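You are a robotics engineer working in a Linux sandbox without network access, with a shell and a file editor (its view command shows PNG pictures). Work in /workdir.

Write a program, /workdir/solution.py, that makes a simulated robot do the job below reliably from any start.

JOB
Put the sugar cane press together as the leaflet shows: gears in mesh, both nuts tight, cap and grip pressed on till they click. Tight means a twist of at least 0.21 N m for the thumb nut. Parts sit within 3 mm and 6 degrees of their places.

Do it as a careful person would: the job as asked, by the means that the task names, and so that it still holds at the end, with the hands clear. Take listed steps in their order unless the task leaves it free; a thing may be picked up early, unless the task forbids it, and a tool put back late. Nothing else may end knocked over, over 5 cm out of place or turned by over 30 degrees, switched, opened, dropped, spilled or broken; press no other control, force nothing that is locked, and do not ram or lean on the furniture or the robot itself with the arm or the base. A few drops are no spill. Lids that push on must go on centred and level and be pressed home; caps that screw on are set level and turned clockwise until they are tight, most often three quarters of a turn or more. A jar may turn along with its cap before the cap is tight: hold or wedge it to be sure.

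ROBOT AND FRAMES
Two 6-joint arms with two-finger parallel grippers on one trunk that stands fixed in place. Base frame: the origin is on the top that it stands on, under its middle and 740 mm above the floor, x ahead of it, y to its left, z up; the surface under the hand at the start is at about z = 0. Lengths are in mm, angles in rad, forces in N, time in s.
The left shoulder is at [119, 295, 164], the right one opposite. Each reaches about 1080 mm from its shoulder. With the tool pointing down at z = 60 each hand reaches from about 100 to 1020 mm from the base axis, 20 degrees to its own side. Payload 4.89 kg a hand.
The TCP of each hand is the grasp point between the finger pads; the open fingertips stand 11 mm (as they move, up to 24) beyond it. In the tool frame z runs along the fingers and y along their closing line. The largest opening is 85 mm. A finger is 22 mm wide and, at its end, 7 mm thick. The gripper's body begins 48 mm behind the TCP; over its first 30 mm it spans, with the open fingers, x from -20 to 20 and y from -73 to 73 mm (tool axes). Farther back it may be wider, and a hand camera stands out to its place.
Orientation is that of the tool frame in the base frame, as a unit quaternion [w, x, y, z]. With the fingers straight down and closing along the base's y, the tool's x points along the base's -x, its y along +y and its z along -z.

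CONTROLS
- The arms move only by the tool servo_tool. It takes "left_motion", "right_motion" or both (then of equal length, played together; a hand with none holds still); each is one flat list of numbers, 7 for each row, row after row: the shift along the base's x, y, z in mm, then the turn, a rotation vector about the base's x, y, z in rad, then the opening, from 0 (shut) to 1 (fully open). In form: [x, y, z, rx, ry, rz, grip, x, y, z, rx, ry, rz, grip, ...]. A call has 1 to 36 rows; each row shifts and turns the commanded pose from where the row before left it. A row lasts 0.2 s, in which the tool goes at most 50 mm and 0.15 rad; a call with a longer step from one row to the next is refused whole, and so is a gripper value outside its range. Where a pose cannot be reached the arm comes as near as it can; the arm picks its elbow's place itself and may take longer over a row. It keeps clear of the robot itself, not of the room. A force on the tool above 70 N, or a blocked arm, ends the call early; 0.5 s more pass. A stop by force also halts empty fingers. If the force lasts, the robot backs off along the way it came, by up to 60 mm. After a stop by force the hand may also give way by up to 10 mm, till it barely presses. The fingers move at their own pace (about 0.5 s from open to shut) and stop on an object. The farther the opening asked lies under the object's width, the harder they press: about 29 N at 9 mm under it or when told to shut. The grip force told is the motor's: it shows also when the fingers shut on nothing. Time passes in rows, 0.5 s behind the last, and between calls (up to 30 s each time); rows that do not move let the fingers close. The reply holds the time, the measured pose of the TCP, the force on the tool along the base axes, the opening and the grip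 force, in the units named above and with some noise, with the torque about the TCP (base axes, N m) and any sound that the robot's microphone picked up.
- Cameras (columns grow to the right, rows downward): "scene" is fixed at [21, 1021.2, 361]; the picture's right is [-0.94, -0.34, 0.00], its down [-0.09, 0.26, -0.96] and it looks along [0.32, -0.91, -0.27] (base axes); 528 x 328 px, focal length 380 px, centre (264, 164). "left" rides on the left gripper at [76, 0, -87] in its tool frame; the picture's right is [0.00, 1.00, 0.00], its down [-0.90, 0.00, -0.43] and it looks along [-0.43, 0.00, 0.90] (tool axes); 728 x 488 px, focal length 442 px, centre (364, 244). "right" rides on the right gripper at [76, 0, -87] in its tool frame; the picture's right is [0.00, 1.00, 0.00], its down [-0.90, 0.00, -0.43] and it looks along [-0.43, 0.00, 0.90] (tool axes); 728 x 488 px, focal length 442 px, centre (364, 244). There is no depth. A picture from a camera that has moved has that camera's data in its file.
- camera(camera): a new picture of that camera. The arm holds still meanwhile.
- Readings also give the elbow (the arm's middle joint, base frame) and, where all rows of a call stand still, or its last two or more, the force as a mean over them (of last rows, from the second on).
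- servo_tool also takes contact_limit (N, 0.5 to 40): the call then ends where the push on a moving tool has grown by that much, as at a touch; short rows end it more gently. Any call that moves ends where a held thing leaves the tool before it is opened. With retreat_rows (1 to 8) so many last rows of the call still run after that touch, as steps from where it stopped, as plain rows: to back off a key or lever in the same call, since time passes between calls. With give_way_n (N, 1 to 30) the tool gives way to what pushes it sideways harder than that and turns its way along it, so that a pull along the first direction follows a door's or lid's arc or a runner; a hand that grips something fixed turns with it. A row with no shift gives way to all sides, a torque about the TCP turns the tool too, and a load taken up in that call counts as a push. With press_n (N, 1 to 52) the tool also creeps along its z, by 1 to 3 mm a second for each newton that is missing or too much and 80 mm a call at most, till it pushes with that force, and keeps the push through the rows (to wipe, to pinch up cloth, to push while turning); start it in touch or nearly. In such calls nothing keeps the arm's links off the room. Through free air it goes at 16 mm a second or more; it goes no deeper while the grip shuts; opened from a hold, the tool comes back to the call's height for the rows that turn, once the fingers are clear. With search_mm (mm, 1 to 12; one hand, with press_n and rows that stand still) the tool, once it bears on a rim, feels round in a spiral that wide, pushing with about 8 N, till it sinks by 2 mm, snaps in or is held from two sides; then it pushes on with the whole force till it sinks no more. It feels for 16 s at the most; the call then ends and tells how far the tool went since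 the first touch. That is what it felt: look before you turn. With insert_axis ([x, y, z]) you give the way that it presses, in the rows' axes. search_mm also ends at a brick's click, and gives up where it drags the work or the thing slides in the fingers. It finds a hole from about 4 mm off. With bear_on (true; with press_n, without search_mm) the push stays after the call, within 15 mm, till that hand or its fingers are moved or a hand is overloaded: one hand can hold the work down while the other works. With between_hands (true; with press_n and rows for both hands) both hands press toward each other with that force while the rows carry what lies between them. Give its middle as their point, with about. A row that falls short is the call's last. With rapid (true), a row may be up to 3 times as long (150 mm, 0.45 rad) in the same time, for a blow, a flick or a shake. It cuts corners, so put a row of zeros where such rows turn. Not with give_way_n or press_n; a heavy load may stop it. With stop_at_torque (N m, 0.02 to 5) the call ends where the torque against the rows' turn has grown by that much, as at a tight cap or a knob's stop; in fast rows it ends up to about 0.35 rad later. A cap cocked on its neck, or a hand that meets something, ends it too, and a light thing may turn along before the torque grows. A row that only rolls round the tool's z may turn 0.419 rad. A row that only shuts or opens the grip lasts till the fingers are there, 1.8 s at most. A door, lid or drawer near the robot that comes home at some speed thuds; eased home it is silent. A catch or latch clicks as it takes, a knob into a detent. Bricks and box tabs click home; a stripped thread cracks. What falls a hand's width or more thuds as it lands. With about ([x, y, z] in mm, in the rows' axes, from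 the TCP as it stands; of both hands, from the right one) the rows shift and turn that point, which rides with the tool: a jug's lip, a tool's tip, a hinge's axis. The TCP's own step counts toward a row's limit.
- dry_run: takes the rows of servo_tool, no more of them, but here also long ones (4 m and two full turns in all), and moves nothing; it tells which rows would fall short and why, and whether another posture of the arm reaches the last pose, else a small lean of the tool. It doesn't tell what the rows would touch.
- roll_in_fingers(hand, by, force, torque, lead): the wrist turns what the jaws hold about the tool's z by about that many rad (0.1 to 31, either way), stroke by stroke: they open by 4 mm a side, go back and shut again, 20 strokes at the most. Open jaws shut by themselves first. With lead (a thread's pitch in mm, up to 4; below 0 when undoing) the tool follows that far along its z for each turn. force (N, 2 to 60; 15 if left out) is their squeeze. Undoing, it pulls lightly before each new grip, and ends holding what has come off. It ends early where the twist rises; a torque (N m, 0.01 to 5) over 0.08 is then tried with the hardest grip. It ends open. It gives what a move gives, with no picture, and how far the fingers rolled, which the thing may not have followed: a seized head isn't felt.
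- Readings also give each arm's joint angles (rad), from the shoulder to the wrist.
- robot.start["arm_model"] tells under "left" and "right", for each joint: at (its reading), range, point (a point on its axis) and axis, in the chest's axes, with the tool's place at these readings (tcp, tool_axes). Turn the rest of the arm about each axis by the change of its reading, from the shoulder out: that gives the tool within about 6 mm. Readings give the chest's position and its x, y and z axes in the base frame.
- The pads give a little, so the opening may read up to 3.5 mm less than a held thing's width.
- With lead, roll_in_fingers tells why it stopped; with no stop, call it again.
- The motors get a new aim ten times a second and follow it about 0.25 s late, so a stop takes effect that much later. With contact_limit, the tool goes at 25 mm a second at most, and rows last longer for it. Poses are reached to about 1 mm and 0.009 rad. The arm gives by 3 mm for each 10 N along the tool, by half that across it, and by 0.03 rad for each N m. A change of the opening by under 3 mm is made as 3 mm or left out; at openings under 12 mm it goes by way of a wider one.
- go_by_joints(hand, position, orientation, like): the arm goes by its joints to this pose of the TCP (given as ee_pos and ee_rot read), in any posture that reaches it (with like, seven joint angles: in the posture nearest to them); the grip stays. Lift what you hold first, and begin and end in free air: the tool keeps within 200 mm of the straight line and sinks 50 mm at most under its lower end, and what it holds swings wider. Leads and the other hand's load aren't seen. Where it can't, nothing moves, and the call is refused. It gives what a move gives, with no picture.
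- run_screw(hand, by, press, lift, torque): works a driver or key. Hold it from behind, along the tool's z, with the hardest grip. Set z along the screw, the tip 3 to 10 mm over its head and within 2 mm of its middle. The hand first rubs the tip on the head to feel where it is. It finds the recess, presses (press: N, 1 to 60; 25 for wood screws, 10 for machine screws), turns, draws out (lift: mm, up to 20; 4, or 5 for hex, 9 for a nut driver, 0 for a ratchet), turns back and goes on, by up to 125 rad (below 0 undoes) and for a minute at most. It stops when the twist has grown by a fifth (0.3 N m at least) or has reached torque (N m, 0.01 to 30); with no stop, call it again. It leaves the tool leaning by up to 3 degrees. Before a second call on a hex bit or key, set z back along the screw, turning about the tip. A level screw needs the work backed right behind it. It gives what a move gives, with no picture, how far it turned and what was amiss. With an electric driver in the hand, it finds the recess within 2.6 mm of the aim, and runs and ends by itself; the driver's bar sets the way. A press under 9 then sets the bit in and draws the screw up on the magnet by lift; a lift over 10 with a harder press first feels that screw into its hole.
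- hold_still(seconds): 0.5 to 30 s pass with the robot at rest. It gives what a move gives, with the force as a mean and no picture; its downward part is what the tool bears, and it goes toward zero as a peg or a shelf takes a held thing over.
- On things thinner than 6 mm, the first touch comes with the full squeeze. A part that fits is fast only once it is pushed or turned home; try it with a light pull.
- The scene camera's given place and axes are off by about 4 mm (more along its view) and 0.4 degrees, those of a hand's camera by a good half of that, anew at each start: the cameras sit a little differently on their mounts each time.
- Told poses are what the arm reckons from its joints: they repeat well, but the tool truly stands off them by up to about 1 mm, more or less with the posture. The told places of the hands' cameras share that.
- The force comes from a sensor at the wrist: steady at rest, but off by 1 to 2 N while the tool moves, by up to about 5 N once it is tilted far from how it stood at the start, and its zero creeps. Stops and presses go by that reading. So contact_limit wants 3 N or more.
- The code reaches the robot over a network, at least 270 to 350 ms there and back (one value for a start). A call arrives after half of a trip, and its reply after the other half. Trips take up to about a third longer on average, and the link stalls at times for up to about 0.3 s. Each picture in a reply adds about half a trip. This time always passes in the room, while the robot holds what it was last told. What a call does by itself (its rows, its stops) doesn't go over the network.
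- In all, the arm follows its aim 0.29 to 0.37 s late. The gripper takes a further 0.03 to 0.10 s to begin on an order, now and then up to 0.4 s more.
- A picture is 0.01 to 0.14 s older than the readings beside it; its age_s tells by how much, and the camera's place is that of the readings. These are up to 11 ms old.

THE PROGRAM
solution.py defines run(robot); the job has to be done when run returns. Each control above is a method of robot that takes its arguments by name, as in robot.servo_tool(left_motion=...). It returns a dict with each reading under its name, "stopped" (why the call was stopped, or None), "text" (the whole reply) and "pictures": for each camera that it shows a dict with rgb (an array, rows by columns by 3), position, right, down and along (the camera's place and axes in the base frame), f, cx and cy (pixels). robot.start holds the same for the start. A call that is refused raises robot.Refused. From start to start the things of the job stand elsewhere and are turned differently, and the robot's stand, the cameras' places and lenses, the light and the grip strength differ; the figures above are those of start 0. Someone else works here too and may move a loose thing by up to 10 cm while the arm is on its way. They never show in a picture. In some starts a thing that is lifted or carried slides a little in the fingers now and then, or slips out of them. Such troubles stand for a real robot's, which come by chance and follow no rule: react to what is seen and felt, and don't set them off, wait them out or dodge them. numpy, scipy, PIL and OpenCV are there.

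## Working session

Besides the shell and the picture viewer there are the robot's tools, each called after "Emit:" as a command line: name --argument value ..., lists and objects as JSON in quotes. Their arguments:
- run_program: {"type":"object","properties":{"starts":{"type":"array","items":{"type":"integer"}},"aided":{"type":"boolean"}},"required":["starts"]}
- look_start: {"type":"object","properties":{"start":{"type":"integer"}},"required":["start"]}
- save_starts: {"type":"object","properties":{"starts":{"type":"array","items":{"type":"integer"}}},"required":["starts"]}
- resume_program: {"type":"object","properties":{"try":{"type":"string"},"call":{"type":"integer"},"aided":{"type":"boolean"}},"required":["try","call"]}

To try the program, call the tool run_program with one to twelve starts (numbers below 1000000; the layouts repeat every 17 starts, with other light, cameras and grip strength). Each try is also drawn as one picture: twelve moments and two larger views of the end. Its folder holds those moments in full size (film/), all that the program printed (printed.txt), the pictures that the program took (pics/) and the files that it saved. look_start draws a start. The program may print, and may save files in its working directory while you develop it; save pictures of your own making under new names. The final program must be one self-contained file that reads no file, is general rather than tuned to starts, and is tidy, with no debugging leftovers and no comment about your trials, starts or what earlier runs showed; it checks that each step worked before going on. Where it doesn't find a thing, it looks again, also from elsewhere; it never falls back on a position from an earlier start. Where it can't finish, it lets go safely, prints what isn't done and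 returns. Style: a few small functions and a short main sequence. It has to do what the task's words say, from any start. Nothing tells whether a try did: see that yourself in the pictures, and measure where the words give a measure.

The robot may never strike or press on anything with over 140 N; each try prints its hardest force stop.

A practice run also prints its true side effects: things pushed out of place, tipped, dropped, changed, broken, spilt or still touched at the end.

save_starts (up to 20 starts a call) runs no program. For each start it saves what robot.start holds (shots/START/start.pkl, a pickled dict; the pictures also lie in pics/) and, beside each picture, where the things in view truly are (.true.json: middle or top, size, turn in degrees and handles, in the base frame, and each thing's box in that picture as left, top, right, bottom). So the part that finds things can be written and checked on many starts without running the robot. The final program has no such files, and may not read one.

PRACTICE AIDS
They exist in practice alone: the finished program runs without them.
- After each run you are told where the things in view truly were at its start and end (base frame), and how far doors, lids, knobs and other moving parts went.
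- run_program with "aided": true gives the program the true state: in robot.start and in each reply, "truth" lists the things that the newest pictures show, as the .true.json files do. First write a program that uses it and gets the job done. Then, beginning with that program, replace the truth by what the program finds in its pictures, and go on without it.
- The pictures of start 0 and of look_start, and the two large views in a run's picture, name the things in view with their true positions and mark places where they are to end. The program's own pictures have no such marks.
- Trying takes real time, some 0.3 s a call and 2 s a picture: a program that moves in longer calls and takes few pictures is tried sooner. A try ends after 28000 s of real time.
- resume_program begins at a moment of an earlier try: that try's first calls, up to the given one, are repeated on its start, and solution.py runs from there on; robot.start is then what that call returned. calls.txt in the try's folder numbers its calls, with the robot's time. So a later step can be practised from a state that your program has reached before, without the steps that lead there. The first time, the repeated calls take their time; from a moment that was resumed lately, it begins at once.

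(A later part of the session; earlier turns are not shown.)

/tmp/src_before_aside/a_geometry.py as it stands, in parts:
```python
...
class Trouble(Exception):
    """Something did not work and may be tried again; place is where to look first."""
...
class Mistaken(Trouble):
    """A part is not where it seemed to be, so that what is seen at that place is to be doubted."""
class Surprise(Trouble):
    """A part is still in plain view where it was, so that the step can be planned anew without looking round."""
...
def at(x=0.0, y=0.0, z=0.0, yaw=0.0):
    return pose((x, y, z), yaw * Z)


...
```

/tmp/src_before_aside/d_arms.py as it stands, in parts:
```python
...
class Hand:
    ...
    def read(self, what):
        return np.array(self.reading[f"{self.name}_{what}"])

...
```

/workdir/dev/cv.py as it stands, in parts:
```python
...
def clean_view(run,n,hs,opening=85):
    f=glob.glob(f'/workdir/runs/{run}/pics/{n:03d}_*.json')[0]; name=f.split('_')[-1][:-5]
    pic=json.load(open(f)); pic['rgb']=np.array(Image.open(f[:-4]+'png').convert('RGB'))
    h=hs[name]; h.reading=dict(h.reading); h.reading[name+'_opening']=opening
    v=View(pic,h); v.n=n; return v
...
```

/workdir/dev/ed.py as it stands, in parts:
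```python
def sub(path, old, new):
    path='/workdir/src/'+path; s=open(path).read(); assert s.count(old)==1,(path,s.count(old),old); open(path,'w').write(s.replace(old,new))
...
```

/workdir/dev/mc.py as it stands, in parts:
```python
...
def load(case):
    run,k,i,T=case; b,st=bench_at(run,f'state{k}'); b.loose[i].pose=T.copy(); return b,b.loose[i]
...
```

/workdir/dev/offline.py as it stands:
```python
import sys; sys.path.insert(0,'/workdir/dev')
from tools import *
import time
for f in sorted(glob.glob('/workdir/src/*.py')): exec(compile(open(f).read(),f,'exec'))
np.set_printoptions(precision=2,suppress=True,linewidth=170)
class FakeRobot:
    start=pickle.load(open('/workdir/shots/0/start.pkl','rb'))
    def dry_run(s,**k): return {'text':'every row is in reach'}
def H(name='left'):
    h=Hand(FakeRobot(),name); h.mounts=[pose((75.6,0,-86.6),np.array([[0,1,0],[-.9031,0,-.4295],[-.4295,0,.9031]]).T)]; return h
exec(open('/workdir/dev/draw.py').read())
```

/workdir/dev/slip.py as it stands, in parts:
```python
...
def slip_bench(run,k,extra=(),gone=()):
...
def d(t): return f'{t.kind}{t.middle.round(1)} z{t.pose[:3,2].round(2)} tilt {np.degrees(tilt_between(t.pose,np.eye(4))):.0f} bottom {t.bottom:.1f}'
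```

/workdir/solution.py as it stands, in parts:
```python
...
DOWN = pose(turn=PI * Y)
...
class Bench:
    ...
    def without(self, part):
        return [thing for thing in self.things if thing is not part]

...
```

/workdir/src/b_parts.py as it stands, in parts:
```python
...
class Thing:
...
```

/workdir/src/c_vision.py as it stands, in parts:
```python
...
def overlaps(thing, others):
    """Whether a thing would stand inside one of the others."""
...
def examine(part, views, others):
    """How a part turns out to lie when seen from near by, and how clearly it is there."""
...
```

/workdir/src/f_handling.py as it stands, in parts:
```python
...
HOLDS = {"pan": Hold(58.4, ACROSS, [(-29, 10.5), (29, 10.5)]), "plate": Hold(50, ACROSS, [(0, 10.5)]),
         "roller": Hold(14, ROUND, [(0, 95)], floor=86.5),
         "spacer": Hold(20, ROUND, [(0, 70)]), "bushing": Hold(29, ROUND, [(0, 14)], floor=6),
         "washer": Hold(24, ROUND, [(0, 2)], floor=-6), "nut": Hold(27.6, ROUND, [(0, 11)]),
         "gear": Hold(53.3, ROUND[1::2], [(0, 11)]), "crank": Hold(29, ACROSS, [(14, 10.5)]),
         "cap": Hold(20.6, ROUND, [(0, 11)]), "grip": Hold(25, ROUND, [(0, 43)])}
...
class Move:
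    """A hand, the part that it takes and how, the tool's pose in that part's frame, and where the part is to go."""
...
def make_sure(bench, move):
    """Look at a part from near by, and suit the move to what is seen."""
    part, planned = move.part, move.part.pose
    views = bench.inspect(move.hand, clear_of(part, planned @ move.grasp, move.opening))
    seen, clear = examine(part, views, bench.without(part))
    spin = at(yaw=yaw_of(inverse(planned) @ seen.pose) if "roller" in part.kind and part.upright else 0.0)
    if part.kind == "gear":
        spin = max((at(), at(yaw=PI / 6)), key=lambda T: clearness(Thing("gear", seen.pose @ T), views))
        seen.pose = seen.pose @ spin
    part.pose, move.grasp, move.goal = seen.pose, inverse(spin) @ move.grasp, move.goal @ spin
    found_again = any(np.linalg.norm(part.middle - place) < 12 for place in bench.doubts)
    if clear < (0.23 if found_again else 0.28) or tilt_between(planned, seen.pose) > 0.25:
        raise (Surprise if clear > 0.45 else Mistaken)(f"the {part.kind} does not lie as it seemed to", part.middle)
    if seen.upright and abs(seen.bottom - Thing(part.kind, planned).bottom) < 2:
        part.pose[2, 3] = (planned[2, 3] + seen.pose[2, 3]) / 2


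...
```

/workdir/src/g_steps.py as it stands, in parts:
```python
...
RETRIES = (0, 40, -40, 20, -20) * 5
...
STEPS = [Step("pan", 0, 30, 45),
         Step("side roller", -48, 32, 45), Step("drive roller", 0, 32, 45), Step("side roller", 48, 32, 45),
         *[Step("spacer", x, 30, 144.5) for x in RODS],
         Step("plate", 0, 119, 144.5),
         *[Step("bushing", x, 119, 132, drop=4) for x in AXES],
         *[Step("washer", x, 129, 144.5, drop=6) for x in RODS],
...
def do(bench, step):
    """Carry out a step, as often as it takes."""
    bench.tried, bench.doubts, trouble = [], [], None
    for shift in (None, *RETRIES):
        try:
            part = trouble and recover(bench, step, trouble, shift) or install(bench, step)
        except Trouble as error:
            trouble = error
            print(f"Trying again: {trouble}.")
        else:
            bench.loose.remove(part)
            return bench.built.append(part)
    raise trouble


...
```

View /workdir/pics/m.png

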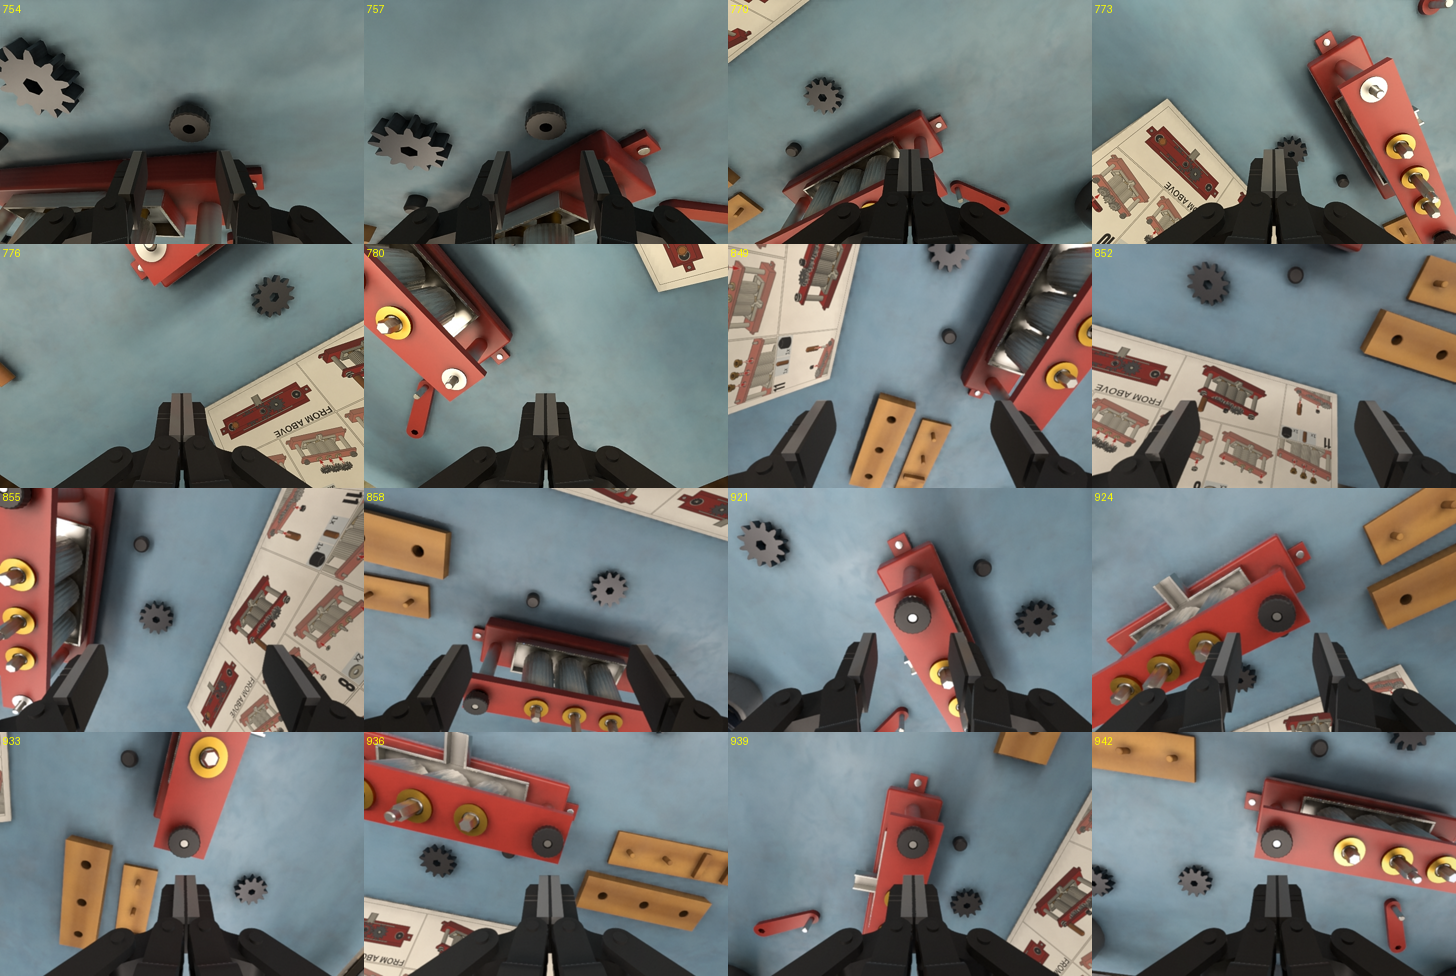

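```bash
cd /workdir && for f in overlaps novelty propped examine neighbours; do sed -n "/^def $f/,/^$/p" solution.py; done; sed -n '/^def free_spots/,/^# -----/p' solution.py | tail -n +10; sed -n '/^def install/,/^def do/p' solution.py; grep -n RETRIES solution.py; cat dev/mkstate.py dev/cv.py | head -80
```

```text
def overlaps(thing, others):
    """Whether a thing would stand inside one of the others."""
    def inside(a, b):
        points = a.skin + 2 * unit((a.middle - a.skin) * (1, 1, 0) + 1e-9)
        higher, lower = (b.shape.holds(apply(inverse(b.pose), points + dz * Z)) for dz in (2, -2))
        return (higher & lower).mean() > 0.04

def novelty(thing, others):
    """The share of a thing's edges that are not those of the others."""
    rims = [apply(other.pose, other.shape.rims[0]) for other in neighbours(thing, others)]
    return (cKDTree(np.vstack(rims)).query(apply(thing.pose, thing.shape.rims[0]))[0] > 2).mean() if rims else 1.0

def propped(thing, others):
    """Whether one of the others is near enough to hold a thing up."""
    return any(cKDTree(other.skin).query(thing.skin)[0].min() < 8 for other in neighbours(thing, others))

def examine(part, views, others):
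    """How a part turns out to lie when seen from near by, and how clearly it is there."""
    def weight(fit):
        """A roller reaches out of the pictures, so that only the mean of its edges tells which way round it lies."""
        return fit[1] if "roller" in part.kind else (evidence(fit[0], views, neighbours(part, others)) - FAINT).sum()

def neighbours(thing, others):
    return [t for t in others if t is not thing
            and np.linalg.norm(t.middle - thing.middle) < 90 + np.linalg.norm(t.shape.middle - t.shape.low)]

    placed = [thing for thing in placed if taken.query(thing.skin[::3, :2])[0].min() > 20]
    return handiest(Space(hand, bench.things), placed) if turn.any() else [thing.pose for thing in placed]


def handiest(space, placed):
    """Those of a part's poses from which it can best be taken again to be turned further up."""
    def prospect(thing):
        return sum((1 - thing.pose[:3, 2] @ tool[:3, 2]) ** 4 for hold in holds_for(thing, True)
                   for tool in grasps(thing, hold, LEANS) if space.ease(tool, hold.width + SLACK) > -np.inf)

    prospects = [prospect(thing) for thing in placed]
    return [thing.pose @ at(yaw=spin) for thing, value in zip(placed, prospects) if value >= 0.7 * max(prospects)
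            for spin in ((0,) if thing.shape.period else ACROSS)]


def pulls_for(bench, part):
    """Shifts by which a part could be dragged without meeting anything, those to open and handy places first."""
    def free(pull):
        swept = np.vstack([core + share * pull for share in np.linspace(0.1, 1, 10)])
        return not any(other.shape.holds(apply(inverse(other.pose), swept)).any() for other in others)

    def merit(pull):
        x, y, _ = part.middle + pull
        room = min(taken.query(core + pull)[0].min(), 60)
        return room - (np.hypot(x - 430, abs(y) - 250) + np.linalg.norm(pull)) / 16

    others, core = bench.without(part), part.skin + 2 * unit(part.middle - part.skin + 1e-9) + Z
    taken, bearings = cKDTree(np.vstack([other.skin for other in others])), np.r_[ROUND, ACROSS + yaw_of(part.pose, 2)]
    pulls = np.vstack([raised(polar(length, bearings), 0) for length in (25, 60, 120)])
    return sorted(filter(free, pulls), key=merit, reverse=True)


def clasps(part):
    """Tool poses and openings that have a part between the fingers, however it may turn when they shut."""
    for yaw in ROUND:
        spot = pose(part.middle, yaw * Z)
        opening = 2 * abs(apply(inverse(spot), part.skin)[:, 1]).max() + NARROW
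        for lean in (LEANS + OFF_CENTRE) * int(opening < STROKE and part.kind != "washer"):
            tool = spot @ lean @ DOWN @ at(z=PAD - tip_reach(0))
            yield at(z=max(0.0, part.bottom + 2.5 - lowest_tip(tool, 10))) @ tool, opening


def presses(part):
    """Tool poses with the shut fingertips just over the top of a part."""
    top = part.skin[part.skin[:, 2] > part.skin[:, 2].max() - 1].mean(0)
    for yaw, lean in itertools.product(ROUND, LEANS):
        yield pose(top + 9 * Z, yaw * Z) @ lean @ DOWN @ at(z=-tip_reach(0)), 0


def tow(bench, hand, tool, opening, pull):
    """Clasp what lies at a pose of the tool, or press on it if the fingers are shut, and pull it along."""
    bench.glances.clear()
    hand.move(tool, contact_limit=8)
    if opening:
        hand.open_to(0)
    else:
        hand.rise(-19, pace=2, contact_limit=3)
        hand.rise(-2)
    hand.move(pose(pull) @ hand.tool, pace=4, contact_limit=15)
    hand.open_to(opening)
    hand.rise(30, contact_limit=10)


def drag(bench, part):
    """Pull a part that can't be taken as it lies out into the open."""
    def ease(space, tool, opening, pull=np.zeros(3)):
        shut = min(opening, (part.shape.high - part.shape.low).min())
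        return min(space.ease(T, width) for T, width in ((tool @ at(z=-25), opening), (tool, opening), (tool, shut),
                                                         (pose(pull / 2) @ tool, shut), (pose(pull) @ tool, opening)))

    spaces, pulls = [Space(hand, bench.without(part)) for hand in bench.hands], pulls_for(bench, part)
    for catches in (clasps, presses):
        roomy = [(space, *catch) for space in spaces for catch in catches(part) if space.ease(*catch) > -np.inf]
        roomy = sorted((catch for catch in roomy if ease(*catch) > -np.inf), key=lambda catch: -ease(*catch))
        for pull, (space, tool, opening) in itertools.product(pulls[:12], roomy[::1 + len(roomy) // 12]):
            if ease(space, tool, opening, pull) > -np.inf:
                hand, start = space.hand, tool @ at(z=-25)
                bench.use(hand)
                hand.open_to(opening)
                way = bench.way_to(hand, start, [tool, pose(pull) @ tool])
                if way:
                    bench.travel(hand, start, way)
                    tow(bench, hand, tool, opening, pull)
                    part.pose = pose(pull) @ part.pose
                    return


def stopovers(bench, part, spots, goals_for):
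    """Those of a part's standing poses from which either hand has room to take it on to one of its goals."""
    def onward(space, placed):
        goals = np.array(goals_for(space.hand))
        return any(moves(bench, space, placed, holds_for(placed, False)[0], goals, STRAIGHT, SLACK))

    spaces = [Space(hand, bench.without(part)) for hand in bench.hands]
    return [spot for spot in spots if any(onward(space, Thing(part.kind, spot)) for space in spaces)]


def fetch(bench, parts, goals_for):
    """Bring one of the parts, which lie or are hard to get at, to an open patch, as nearly upright as can be."""
    kind = parts[0].kind
    tipped = TIPPED.get(kind, ()) if parts[0].pose[2, 2] < -0.7 else ()
    for choice, turn in enumerate((STANDING, STANDING, *tipped, *RESTS[kind][1:])):
        spots = {hand: free_spots(bench, hand, kind, turn) for hand in bench.hands}
        if choice == 0:
            spots = {hand: stopovers(bench, parts[0], spots[hand], goals_for) for hand in bench.hands}
        for leans, slack in ((LEANS, SLACK), (LEANS + OFF_CENTRE, NARROW)):
            move = plan(bench, parts, spots.get, leans, slack, spare=True)
            if move:
                pick(bench, move)
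                carry(bench, move.hand, move.goal)
                check_load(bench, move.hand)
                set_down(bench, move.hand, move.goal)
                if any(turn is slant for slant in tipped):
                    raise Trouble(f"the {kind} had to be tipped over", move.goal[:3, 3])
                return
    drag(bench, parts[0])
    raise Trouble(f"there was no room to take the {kind}", parts[0].middle)


def empty_hands(bench):
    """What a hand still holds goes back to its old place: as it lay or, if the arm can't do that, as it hangs."""
    for hand in filter(lambda hand: hand.load, bench.hands):
        goal, tool = hand.origin, at(z=4) @ hand.origin @ inverse(hand.load.pose)
        roomy = Space(hand, bench.things).ease(tool, hand.opening) > -np.inf
        if not (roomy and hand.reaches(hand.path(hand.tool, tool))):
            hanging = Thing(hand.load.kind, hand.taken_at @ hand.load.pose)
            goal = at(z=Thing(hanging.kind, goal).bottom - hanging.bottom) @ hanging.pose
        carry(bench, hand, goal)
        set_down(bench, hand, goal)


# ---------------------------------------------------------------- the leaflet's steps
def install(bench, step):
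    move = choose(bench, step)
    hand = move.hand
    mate = see_mate(bench, step, move) if step.mate else move.goal
    pick(bench, move)
    goal = gear_goal(bench, step, move) if step.kind == "gear" else move.goal
    goal[:2, 3] = mate[:2, 3]
    twist = wrap(yaw_of(mate) - yaw_of(goal), PI / 3) if step.fit is key_on else 0.0
    carry(bench, hand, goal @ at(yaw=twist))
    step.fit(bench, hand, step, goal, twist)
    let_go(hand)
    part = Thing(step.kind, goal)
    bench.loose.append(part)
    if step.fit is not press_on:
        seen, clear = locate(part, bench.inspect(hand, hand.tool), bench.things, shift=2, turn=0.04, rise=2)
        if clear < 0.3 or not seated(seen, goal):
            raise Trouble(f"the {step.kind} does not sit in its place", part.middle)
    return part


def recover(bench, step, trouble, shift):
    """See where everything is after some trouble. Returns the step's part if it sits in its place after all."""
    if isinstance(trouble, Surprise):
        return None
    empty_hands(bench)
    if isinstance(trouble, Mistaken):
        bench.doubts.append(trouble.place)
    if trouble.place is not None:
        bench.look_about(trouble.place)
    goal = step.goals(bench.hands[0])[0]
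    hints = [Thing(step.kind, at(z=z) @ goal) for z in (0, step.entry - step.z)]
    bench.take_stock(bench.survey(shift) + list(bench.glances), family(step.kind), hints)
    if step.fit in (slide_on, key_on):
        return next((part for part in bench.loose if part.kind == step.kind and seated(part, goal)), None)


def do(bench, step):
1551:RETRIES = (0, 40, -40, 20, -20) * 5
1749:    for shift in (None, *RETRIES):
1785:    for shift in RETRIES[:3]:
exec(open('/workdir/dev/slip.py').read())
def call_of(run,pic):
    cams=[int(l.split()[0]) for l in open(f'/workdir/runs/{run}/calls.txt') if 'camera' in l]; ns=numbers(run); assert len(cams)==len(ns),(len(cams),len(ns)); return cams[ns.index(pic)]
def dump(b,k,n,name):
    pickle.dump(dict(k=k,n=n,hands=[(h.correction,h.mount,h.base,1.0) for h in b.hands],**{g:[(t.kind,t.pose) for t in getattr(b,g)] for g in('fixed','built','loose')}),open(f'/workdir/dev/{name}.pkl','wb')); print(name,n)
b,hs=slip_bench('037_start61',6,gone=[(474,-146)]); b.loose.append(Thing('plate',pickle.load(open('/workdir/dev/f61.pkl','rb'))[0])); dump(b,6,call_of('037_start61',426),'st61')
b,hs=slip_bench('037_start56',16,gone=[(109,-91),(612,154),(236,365)]); b.loose.append(Thing('gear',pickle.load(open('/workdir/dev/f56.pkl','rb'))[1]))
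for t,x in zip(b.built[-2:],(-48,48)): t.pose=b.hands[0].base@at(x,0,133,PI/12)
dump(b,16,call_of('037_start56',1244),'st56')
t0=time.time()
def pick(b,m):
    T=m.part.pose@m.grasp; print('pick',m.hand.name,T[:3,3],T[:3,2],'grasp',m.grasp[:3,3],m.grasp[:3,2],'goal',m.goal[:3,3],m.goal[:3,2],Space(m.hand,b.without(m.part)).room(T,m.opening),time.time()-t0); raise SystemExit
def tow(b,h,tool,opening,pull): print('tow',h.name,tool[:3,3],tool[:3,2],tool[:3,1],opening,pull,time.time()-t0)
Hand.open_to=lambda *a:None; b.travel=lambda *a:None
try: choose(b,STEPS[16])
except Trouble as e: print(e,time.time()-t0)
"""views from a clean run's pics folder"""
exec(open('/workdir/dev/offline.py').read())
import json
def clean_view(run,n,hs,opening=85):
    f=glob.glob(f'/workdir/runs/{run}/pics/{n:03d}_*.json')[0]; name=f.split('_')[-1][:-5]
    pic=json.load(open(f)); pic['rgb']=np.array(Image.open(f[:-4]+'png').convert('RGB'))
    h=hs[name]; h.reading=dict(h.reading); h.reading[name+'_opening']=opening
    v=View(pic,h); v.n=n; return v
def numbers(run): return sorted(int(f.split('/')[-1].split('_')[0]) for f in glob.glob(f'/workdir/runs/{run}/pics/*.json') if '/000_' not in f)
def clean_hands(run):
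    hs={n:H(n) for n in('left','right')}; ns=numbers(run); V=[clean_view(run,n,hs) for n in ns[:26]]
    b=Bench(FakeRobot()); b.hands=list(hs.values())
    for h in hs.values(): h.correction=camera_offset([v for v in V[2:18] if v.hand is h])
    fixed=b.fixed+[*find_brinks(V[2:18]),find_leaflet(V[2:18])]; b.fixed=fixed
    base=find('base',V[2:18],fixed+find('plate',V[2:18],fixed))[0]
    if base.pose[1,0]>0: base.pose=base.pose@at(yaw=PI)
    b.built=[base]
    for h in b.hands[::-1]:
        close=[v for v in V[18:26] if v.hand is h]; b.use=lambda h:None; b.look_from=lambda *a:close
        b.calibrate(h,V[2:18])
    return hs,b,V
```

```bash
cd /workdir && python3 - <<'E'
import glob,json,numpy as np
run='040_start69'
calls=[l.split() for l in open(f'runs/{run}/calls.txt')]
cams=[(int(c[0]),float(c[1])) for c in calls if c[3]=='camera']
fs=sorted(glob.glob(f'runs/{run}/pics/*.json'),key=lambda f:int(f.split('/')[-1].split('_')[0]))
fs=[f for f in fs if not f.split('/')[-1].startswith('000')]
for (c,t),f in zip(cams,fs):
    j=json.load(open(f)); z=j['position'][2]
    if c>860 and not (abs(z-500)<4 or abs(z-343)<3 or abs(z-321.5)<2.5):
        print(c,int(t),f.split('/')[-1][:-5],*np.round(j['position']).astype(int),end=' | ')
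print()
print(set(' '.join(c[4:]) for c in calls))
E
```

```text
866 1597 921_left 413 138 290 | 869 1601 924_left 316 106 289 | 1014 1849 1072_left 253 379 202 | 1017 1853 1075_left 188 299 205 | 1253 2251 1315_left 312 34 292 | 1256 2256 1318_left 343 131 292 | 1436 2564 1501_right 394 -240 276 | 1439 2569 1504_right 306 -186 275 | 1805 3167 1874_left 662 254 137 | 1808 3172 1877_left 692 342 91 | 1948 3414 2018_left 376 142 291 | 1951 3419 2021_left 305 67 291 | 2106 3681 2177_left 268 277 192 | 2109 3686 2181_left 210 361 205 | 2183 3811 2255_left 306 72 291 | 2186 3816 2258_left 381 143 292 | 
{''}
```

```bash
cd /workdir && python3 - <<'E'
import glob,json,numpy as np
run='040_start69'
calls=[l.split() for l in open(f'runs/{run}/calls.txt')]
cams=[(int(c[0]),float(c[1])) for c in calls if c[3]=='camera']
fs=sorted(glob.glob(f'runs/{run}/pics/*.json'),key=lambda f:int(f.split('/')[-1].split('_')[0]))
fs=[f for f in fs if not f.split('/')[-1].startswith('000')]
for (c,t),f in zip(cams,fs):
    j=json.load(open(f)); z=j['position'][2]
    if 1700<c<2110 and not (abs(z-500)<4 or abs(z-343)<3):
        print(c,int(t),f.split('/')[-1][:-5],*np.round(j['position']).astype(int),end=' | ')
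print()
pt=0
for c in calls:
    n,t=int(c[0]),float(c[1])
    if 1700<n<2110 and t-pt>15: print('think',n,t, ' '.join(f"{d[0]}:{d[1]}:{d[3][:3]}" for d in calls[n-1:n+16]))
    pt=t
E
sed -n '/^def choose/,/^$/p' solution.py; sed -n '/^class Mistaken/,/^# ---/p' solution.py
```

```text
1805 3167 1874_left 662 254 137 | 1808 3172 1877_left 692 342 91 | 1811 3183 1880_left 756 212 323 | 1814 3187 1883_left 647 211 320 | 1817 3192 1886_left 651 320 321 | 1820 3197 1889_left 760 313 322 | 1875 3296 1944_right 410 -80 321 | 1878 3300 1947_right 322 -145 321 | 1881 3305 1950_right 262 -54 321 | 1884 3310 1953_right 352 5 320 | 1948 3414 2018_left 376 142 291 | 1951 3419 2021_left 305 67 291 | 1967 3448 2037_right 449 -198 322 | 1970 3452 2040_right 348 -236 322 | 1973 3457 2043_right 312 -134 321 | 1976 3462 2046_right 416 -101 320 | 2033 3563 2104_right 409 -79 321 | 2036 3567 2107_right 322 -143 321 | 2039 3572 2110_right 260 -51 322 | 2042 3577 2113_right 352 7 322 | 2106 3681 2177_left 268 277 192 | 2109 3686 2181_left 210 361 205 | 
think 1796 3156.9 1796:3156.9:dry 1797:3159.0:ser 1798:3159.4:dry 1799:3159.7:dry 1800:3160.1:dry 1801:3161.8:ser 1802:3162.2:dry 1803:3162.5:dry 1804:3167.1:ser 1805:3167.4:cam 1806:3167.9:dry 1807:3171.8:ser 1808:3172.1:cam 1809:3175.2:dry 1810:3182.7:ser 1811:3183.0:cam 1812:3183.5:dry
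think 1873 3289.7 1873:3289.7:dry 1874:3295.9:ser 1875:3296.2:cam 1876:3296.7:dry 1877:3300.6:ser 1878:3300.9:cam 1879:3301.4:dry 1880:3305.3:ser 1881:3305.6:cam 1882:3306.1:dry 1883:3310.1:ser 1884:3310.4:cam 1885:3310.9:dry 1886:3315.2:ser 1887:3316.5:ser 1888:3316.9:dry 1889:3319.2:ser
think 1939 3404.4 1939:3404.4:dry 1940:3406.8:ser 1941:3407.1:dry 1942:3407.4:dry 1943:3407.8:dry 1944:3409.5:ser 1945:3409.9:dry 1946:3410.3:dry 1947:3414.2:ser 1948:3414.5:cam 1949:3415.0:dry 1950:3418.9:ser 1951:3419.2:cam 1952:3422.6:ser 1953:3425.0:ser 1954:3426.3:ser 1955:3427.7:ser
think 2031 3556.6 2031:3556.6:dry 2032:3562.7:ser 2033:3563.0:cam 2034:3563.6:dry 2035:3567.5:ser 2036:3567.8:cam 2037:3568.3:dry 2038:3572.2:ser 2039:3572.5:cam 2040:3573.0:dry 2041:3577.0:ser 2042:3577.3:cam 2043:3577.8:dry 2044:3582.1:ser 2045:3583.4:ser 2046:3583.8:dry 2047:3585.9:ser
think 2097 3671.0 2097:3671.0:dry 2098:3673.1:ser 2099:3673.4:dry 2100:3673.8:dry 2101:3674.1:dry 2102:3675.8:ser 2103:3676.2:dry 2104:3676.6:dry 2105:3681.6:ser 2106:3681.8:cam 2107:3682.4:dry 2108:3686.3:ser 2109:3686.6:cam 2110:3689.7:dry 2111:3695.4:ser 2112:3695.7:cam 2113:3696.2:dry
def choose(bench, step):
    """Decide which hand takes which of the step's parts and how, fetching one out if none will do as it lies."""
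    for _ in range(4):
        parts = [thing for thing in bench.loose if thing.kind == step.kind]
        if not parts:
            raise Trouble(f"no {step.kind} was found")
        parts = [part for part in parts if in_the_way(bench, part)] or parts
        for leans in [STRAIGHT, LEANS[3:-3]][:1 + (step.fit in (slide_on, key_on))]:
            move = plan(bench, [part for part in parts if part.upright], step.goals, leans)
            if move:
                return move
        fetch(bench, parts, step.goals)
    raise Trouble(f"the {step.kind} is hard to get at", parts[0].middle)

class Mistaken(Trouble):
    """A part is not where it seemed to be, so that what is seen at that place is to be doubted."""


class Surprise(Trouble):
    """A part is still in plain view where it was, so that the step can be planned anew without looking round."""


# ---------------------------------------------------------------- geometry
```

```bash
cd /workdir && cat dev/slip.py | head -40; sed -n '/^def examine/,/^def [a-z]*(.*/p' solution.py | head -30; cat dev/ed.py; grep -n "def make_sure\|def do(\|def choose\|class Surprise" src/*.py
```

```text
exec(open('/workdir/dev/cv.py').read())
def slip_bench(run,k,extra=(),gone=()):
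    st=pickle.load(open(f'/workdir/dev/b_{run}.pkl','rb')); b=Bench(FakeRobot())
    for g in('fixed','built','loose'): setattr(b,g,[Thing(*t) for t in st[g]])
    for h,(c,m,bs,g) in zip(b.hands,st['hands']):
        h.correction,h.mounts,h.base=c,[m],bs
        h.reading=dict(h.reading); h.reading[h.name+'_ee_pos']=[500,430*h.side,410]
    b.use=lambda h:None
    for step in [*STEPS[:k],*extra]:
        b.built.append(Thing(step.kind,min(step.goals(b.hands[0]),key=lambda g:abs(wrap(yaw_of(g)+PI/2)))))
        if step.kind!='gear': b.loose.remove(next(t for t in b.loose if t.kind==step.kind))
    b.loose=[t for t in b.loose if not any(np.hypot(*(t.middle[:2]-p))<15 for p in gone)]
    return b,{h.name:h for h in b.hands}
def case56():
    run='037_start56'; b,hs=slip_bench(run,14,[STEPS[14]],[(109,-91),(612,154)])
    b.built[-1].pose=b.hands[0].base@at(-48,0,133,PI/12)
    return b,[clean_view(run,n,hs) for n in numbers(run) if 1094<=n<=1142]+[clean_view(run,n,hs,0) for n in(1078,1081,1084,1088)]
def case61():
    run='037_start61'; b,hs=slip_bench(run,6,gone=[(474,-146)])
    return b,[clean_view(run,n,hs) for n in numbers(run) if 376<=n<=426]+[clean_view(run,n,hs,50) for n in(362,366,369,372)]
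def show(things,V,b,name):
    ims=[cv2.resize(draw(v,[t],330,b.things),(330,260)) for t in things for v in best_views(V,t.middle,4)]
    ims+=[ims[0]*0]*(-len(ims)%4)
    Image.fromarray(np.vstack([np.hstack(ims[i:i+4]) for i in range(0,len(ims),4)])).save(f'/workdir/pics/{name}.png')
def d(t): return f'{t.kind}{t.middle.round(1)} z{t.pose[:3,2].round(2)} tilt {np.degrees(tilt_between(t.pose,np.eye(4))):.0f} bottom {t.bottom:.1f}'
def examine(part, views, others):
    """How a part turns out to lie when seen from near by, and how clearly it is there."""
    def weight(fit):
        """A roller reaches out of the pictures, so that only the mean of its edges tells which way round it lies."""
        return fit[1] if "roller" in part.kind else (evidence(fit[0], views, neighbours(part, others)) - FAINT).sum()

    turn = PI / 6 if "roller" in part.kind and part.upright else 0.08
    fits = [locate(part, views, others, 5, turn, 1)]
    for _ in range(2 * (len(RESTS[part.kind]) > 2 or "roller" in part.kind and part.lying)):
        fits.append(locate(fits[-1][0].turned_over(), views, others, 5, turn, 1))
    seen, clear = max(fits, key=weight)
    if clear < 0.5 or not seen.upright:
        leaning, clearer = locate_freely(seen, views, others)
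        if LEAN_ODDS * clearer > clear:
            return leaning, clearer
    return seen, clear


# ---------------------------------------------------------------- the arms

DOWN = pose(turn=PI * Y)
STROKE = 85.0
WRIST, SIDESTEP, KNUCKLE, UPPER_ARM, FOREARM = 242.0, 134.0, 100.0, 425.0, 392.0


class Hand:
    """One arm with its gripper, its camera and the part that it holds (posed in the tool frame)."""

    def __init__(self, robot, name):
        self.robot, self.name, self.side = robot, name, 1 if name == "left" else -1
def sub(path, old, new):
    path='/workdir/src/'+path; s=open(path).read(); assert s.count(old)==1,(path,s.count(old),old); open(path,'w').write(s.replace(old,new))
def between(path, a, b, new):
    path='/workdir/src/'+path; s=open(path).read(); i=s.index(a); j=s.index(b,i) if b else len(s); open(path,'w').write(s[:i]+new+s[j:])
src/a_geometry.py:33:class Surprise(Trouble):
src/f_handling.py:142:def make_sure(bench, move):
src/g_steps.py:123:def choose(bench, step):
src/g_steps.py:207:def do(bench, step):
```

```bash
cd /workdir && cat dev/mk.py | head -20; (time python3 dev/mk.py 040_start69 0) 2>&1 | tail -8; cat > dev/t69.py <<'E'
exec(open('/workdir/dev/slip.py').read())
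run='040_start69'
print([ (i,s.kind) for i,s in enumerate(STEPS)])
b,hs=slip_bench(run,12)
n=next(s for s in STEPS if s.kind=='nut')
b.built.append(Thing('nut',at(380,68,131))); b.loose=[t for t in b.loose if t.kind!='nut']
for pics in((921,924),(1315,1318),(2018,2021),(2255,2258)):
    V=[clean_view(run,p,hs,42) for p in pics]
    for z in (147,145,140):
        seen,c=examine(Thing('nut',at(380,68,z)),V,b.things); print(pics,z,d(seen),round(c,2),overlaps(seen,b.built))
E
python3 dev/t69.py
```

```text
"""bench after a slip in a clean run -> pickle"""
exec(open('/workdir/dev/cv.py').read())
run,k=sys.argv[1],int(sys.argv[2]); hs,b,V=clean_hands(run); b.take_stock(V[2:])
pickle.dump(dict(hands=[(h.correction,h.mount,h.base,1.0) for h in b.hands],**{g:[(t.kind,t.pose) for t in getattr(b,g)] for g in('fixed','built','loose')}),open(f'/workdir/dev/b_{run}.pkl','wb'))
print(run,[(t.kind,t.middle.round()) for t in b.loose])
040_start69 [('plate', array([ 549., -394.,    5.])), ('holder', array([501., 270.,  10.])), ('rack', array([412., 294.,   8.])), ('pan', array([ 372., -336.,    7.])), ('crank', array([ 201., -197.,   20.])), ('side roller', array([408., 462.,  58.])), ('drive roller', array([ 541., -191.,   67.])), ('side roller', array([578., 261.,  58.])), ('gear', array([510., -77.,   7.])), ('gear', array([198., 338.,   7.])), ('gear', array([230., 175.,   7.])), ('washer', array([408., 379.,  18.])), ('washer', array([411., 329.,  18.])), ('spacer', array([414., 269.,  52.])), ('spacer', array([417., 209.,  52.])), ('grip', array([ 359., -480.,   12.])), ('bushing', array([ 155., -338.,    7.])), ('bushing', array([ 363., -253.,    7.])), ('bushing', array([ 455., -253.,    7.])), ('cap', array([464.,  29.,   8.])), ('nut', array([ 456., -169.,    7.])), ('nut', array([472.,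  77.,   7.]))]

real	1m39.323s
user	1m42.172s
sys	0m1.180s
[(0, 'pan'), (1, 'side roller'), (2, 'drive roller'), (3, 'side roller'), (4, 'spacer'), (5, 'spacer'), (6, 'plate'), (7, 'bushing'), (8, 'bushing'), (9, 'bushing'), (10, 'washer'), (11, 'washer'), (12, 'nut'), (13, 'nut'), (14, 'gear'), (15, 'gear'), (16, 'gear'), (17, 'crank'), (18, 'cap'), (19, 'grip')]
(921, 924) 147 nut[380.6  67.9 141.6] z[ 0.   -0.02 -1.  ] tilt 179 bottom 134.3 0.4 True
(921, 924) 145 nut[380.5  67.9 141.8] z[-0.01 -0.04 -1.  ] tilt 178 bottom 134.3 0.4 True
(921, 924) 140 nut[380.4  68.  139.2] z[-0.  0.  1.] tilt 0 bottom 132.2 0.64 True
(1315, 1318) 147 nut[380.2  67.  139.5] z[ 0.04 -0.18 -0.98] tilt 169 bottom 130.2 0.39 True
(1315, 1318) 145 nut[380.1  68.  139. ] z[-0.02 -0.    1.  ] tilt 1 bottom 131.8 0.62 True
(1315, 1318) 140 nut[379.7  68.4 139.8] z[-0.  0.  1.] tilt 0 bottom 132.8 0.61 True
(2018, 2021) 147 nut[380.4  67.9 139.1] z[-0.01  0.02  1.  ] tilt 1 bottom 131.9 0.62 True
(2018, 2021) 145 nut[380.4  67.9 139.1] z[-0.02  0.02  1.  ] tilt 2 bottom 131.9 0.61 True
(2018, 2021) 140 nut[380.2  69.7 142.3] z[-0.  0.  1.] tilt 0 bottom 135.3 0.52 True
(2255, 2258) 147 nut[374.2  69.2 151.8] z[-0.  0.  1.] tilt 0 bottom 144.8 0.31 False
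(2255, 2258) 145 nut[374.2  69.3 151.8] z[-0.  0.  1.] tilt 0 bottom 144.8 0.31 False
(2255, 2258) 140 nut[380.4  68.3 139.8] z[-0.  0.  1.] tilt 0 bottom 132.8 0.58 True
```

```bash
cd /workdir && python3 - <<'E'
exec(open('dev/ed.py').read())
sub('a_geometry.py','class Surprise(Trouble):','class Missing(Trouble):\n    """A part was seen nowhere."""\n\n\nclass Surprise(Trouble):')
sub('f_handling.py','''    seen, clear = examine(part, views, bench.without(part))
''','''    seen, clear = examine(part, views, bench.without(part))
    if any(thing.kind == part.kind and np.linalg.norm(thing.middle - seen.middle) < 8 for thing in bench.built):
        raise Mistaken(f"what seemed a loose {part.kind} is the one that is built in", part.middle)
''')
sub('g_steps.py','raise Trouble(f"no {step.kind} was found")','raise Missing(f"no {step.kind} was found")')
sub('g_steps.py','''    """Carry out a step, as often as it takes."""
    bench.tried, bench.doubts, trouble = [], [], None
''','''    """Carry out a step, as often as it takes, unless its part stays lost."""
    bench.tried, bench.doubts, trouble, vain_searches = [], [], None, 0
''')
sub('g_steps.py','''            trouble = error
''','''            trouble = error
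            vain_searches += isinstance(trouble, Missing)
            if vain_searches > len(set(RETRIES)):
                break
''')
E
python3 dev/build.py && cp solution.py dev/clean_v4.py && diff dev/clean_v3.py solution.py; awk 'length>120' solution.py
cat > dev/t69b.py <<'E'
exec(open('/workdir/dev/slip.py').read())
run='040_start69'
b,hs=slip_bench(run,12)
b.built.append(Thing('nut',at(380,68,131))); b.loose=[t for t in b.loose if t.kind!='nut']
for pics,T in(((921,924),at(380,68,147)),((2018,2021),at(380,68,147)),((754,757),at(456,-169,0))):
    V=[clean_view(run,p,hs,42) for p in pics]; b.inspect=lambda *a:V
    part=Thing('nut',T); m=Move(V[0].hand,part,HOLDS['nut'],42,at(z=15)@DOWN,at(380,-168,131))
    try: make_sure(b,m); print(pics,'accepted',d(part))
    except Trouble as e: print(pics,type(e).__name__,e,e.place)
import builtins
def install(*a): raise Missing('no nut was found')
def recover(*a): return None
try: do(b,STEPS[13])
except Trouble as e: print('gave up:',repr(e))
E
python3 dev/t69b.py
```

```text
1822 lines
32a33,36
> class Missing(Trouble):
>     """A part was seen nowhere."""
> 
> 
1280a1285,1286
>     if any(thing.kind == part.kind and np.linalg.norm(thing.middle - seen.middle) < 8 for thing in bench.built):
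>         raise Mistaken(f"what seemed a loose {part.kind} is the one that is built in", part.middle)
1667c1673
<             raise Trouble(f"no {step.kind} was found")
---
>             raise Missing(f"no {step.kind} was found")
1747,1748c1753,1754
<     """Carry out a step, as often as it takes."""
<     bench.tried, bench.doubts, trouble = [], [], None
---
>     """Carry out a step, as often as it takes, unless its part stays lost."""
>     bench.tried, bench.doubts, trouble, vain_searches = [], [], None, 0
1753a1760,1762
>             vain_searches += isinstance(trouble, Missing)
>             if vain_searches > len(set(RETRIES)):
>                 break
(921, 924) Mistaken what seemed a loose nut is the one that is built in [380.  68. 154.]
(2018, 2021) Mistaken what seemed a loose nut is the one that is built in [380.  68. 154.]
(754, 757) accepted nut[ 455.2 -169.1    7. ] z[-0.  0.  1.] tilt 0 bottom -0.0
Trying again: no nut was found.
Trying again: no nut was found.
Trying again: no nut was found.
Trying again: no nut was found.
Trying again: no nut was found.
gave up: Missing('no nut was found')
```

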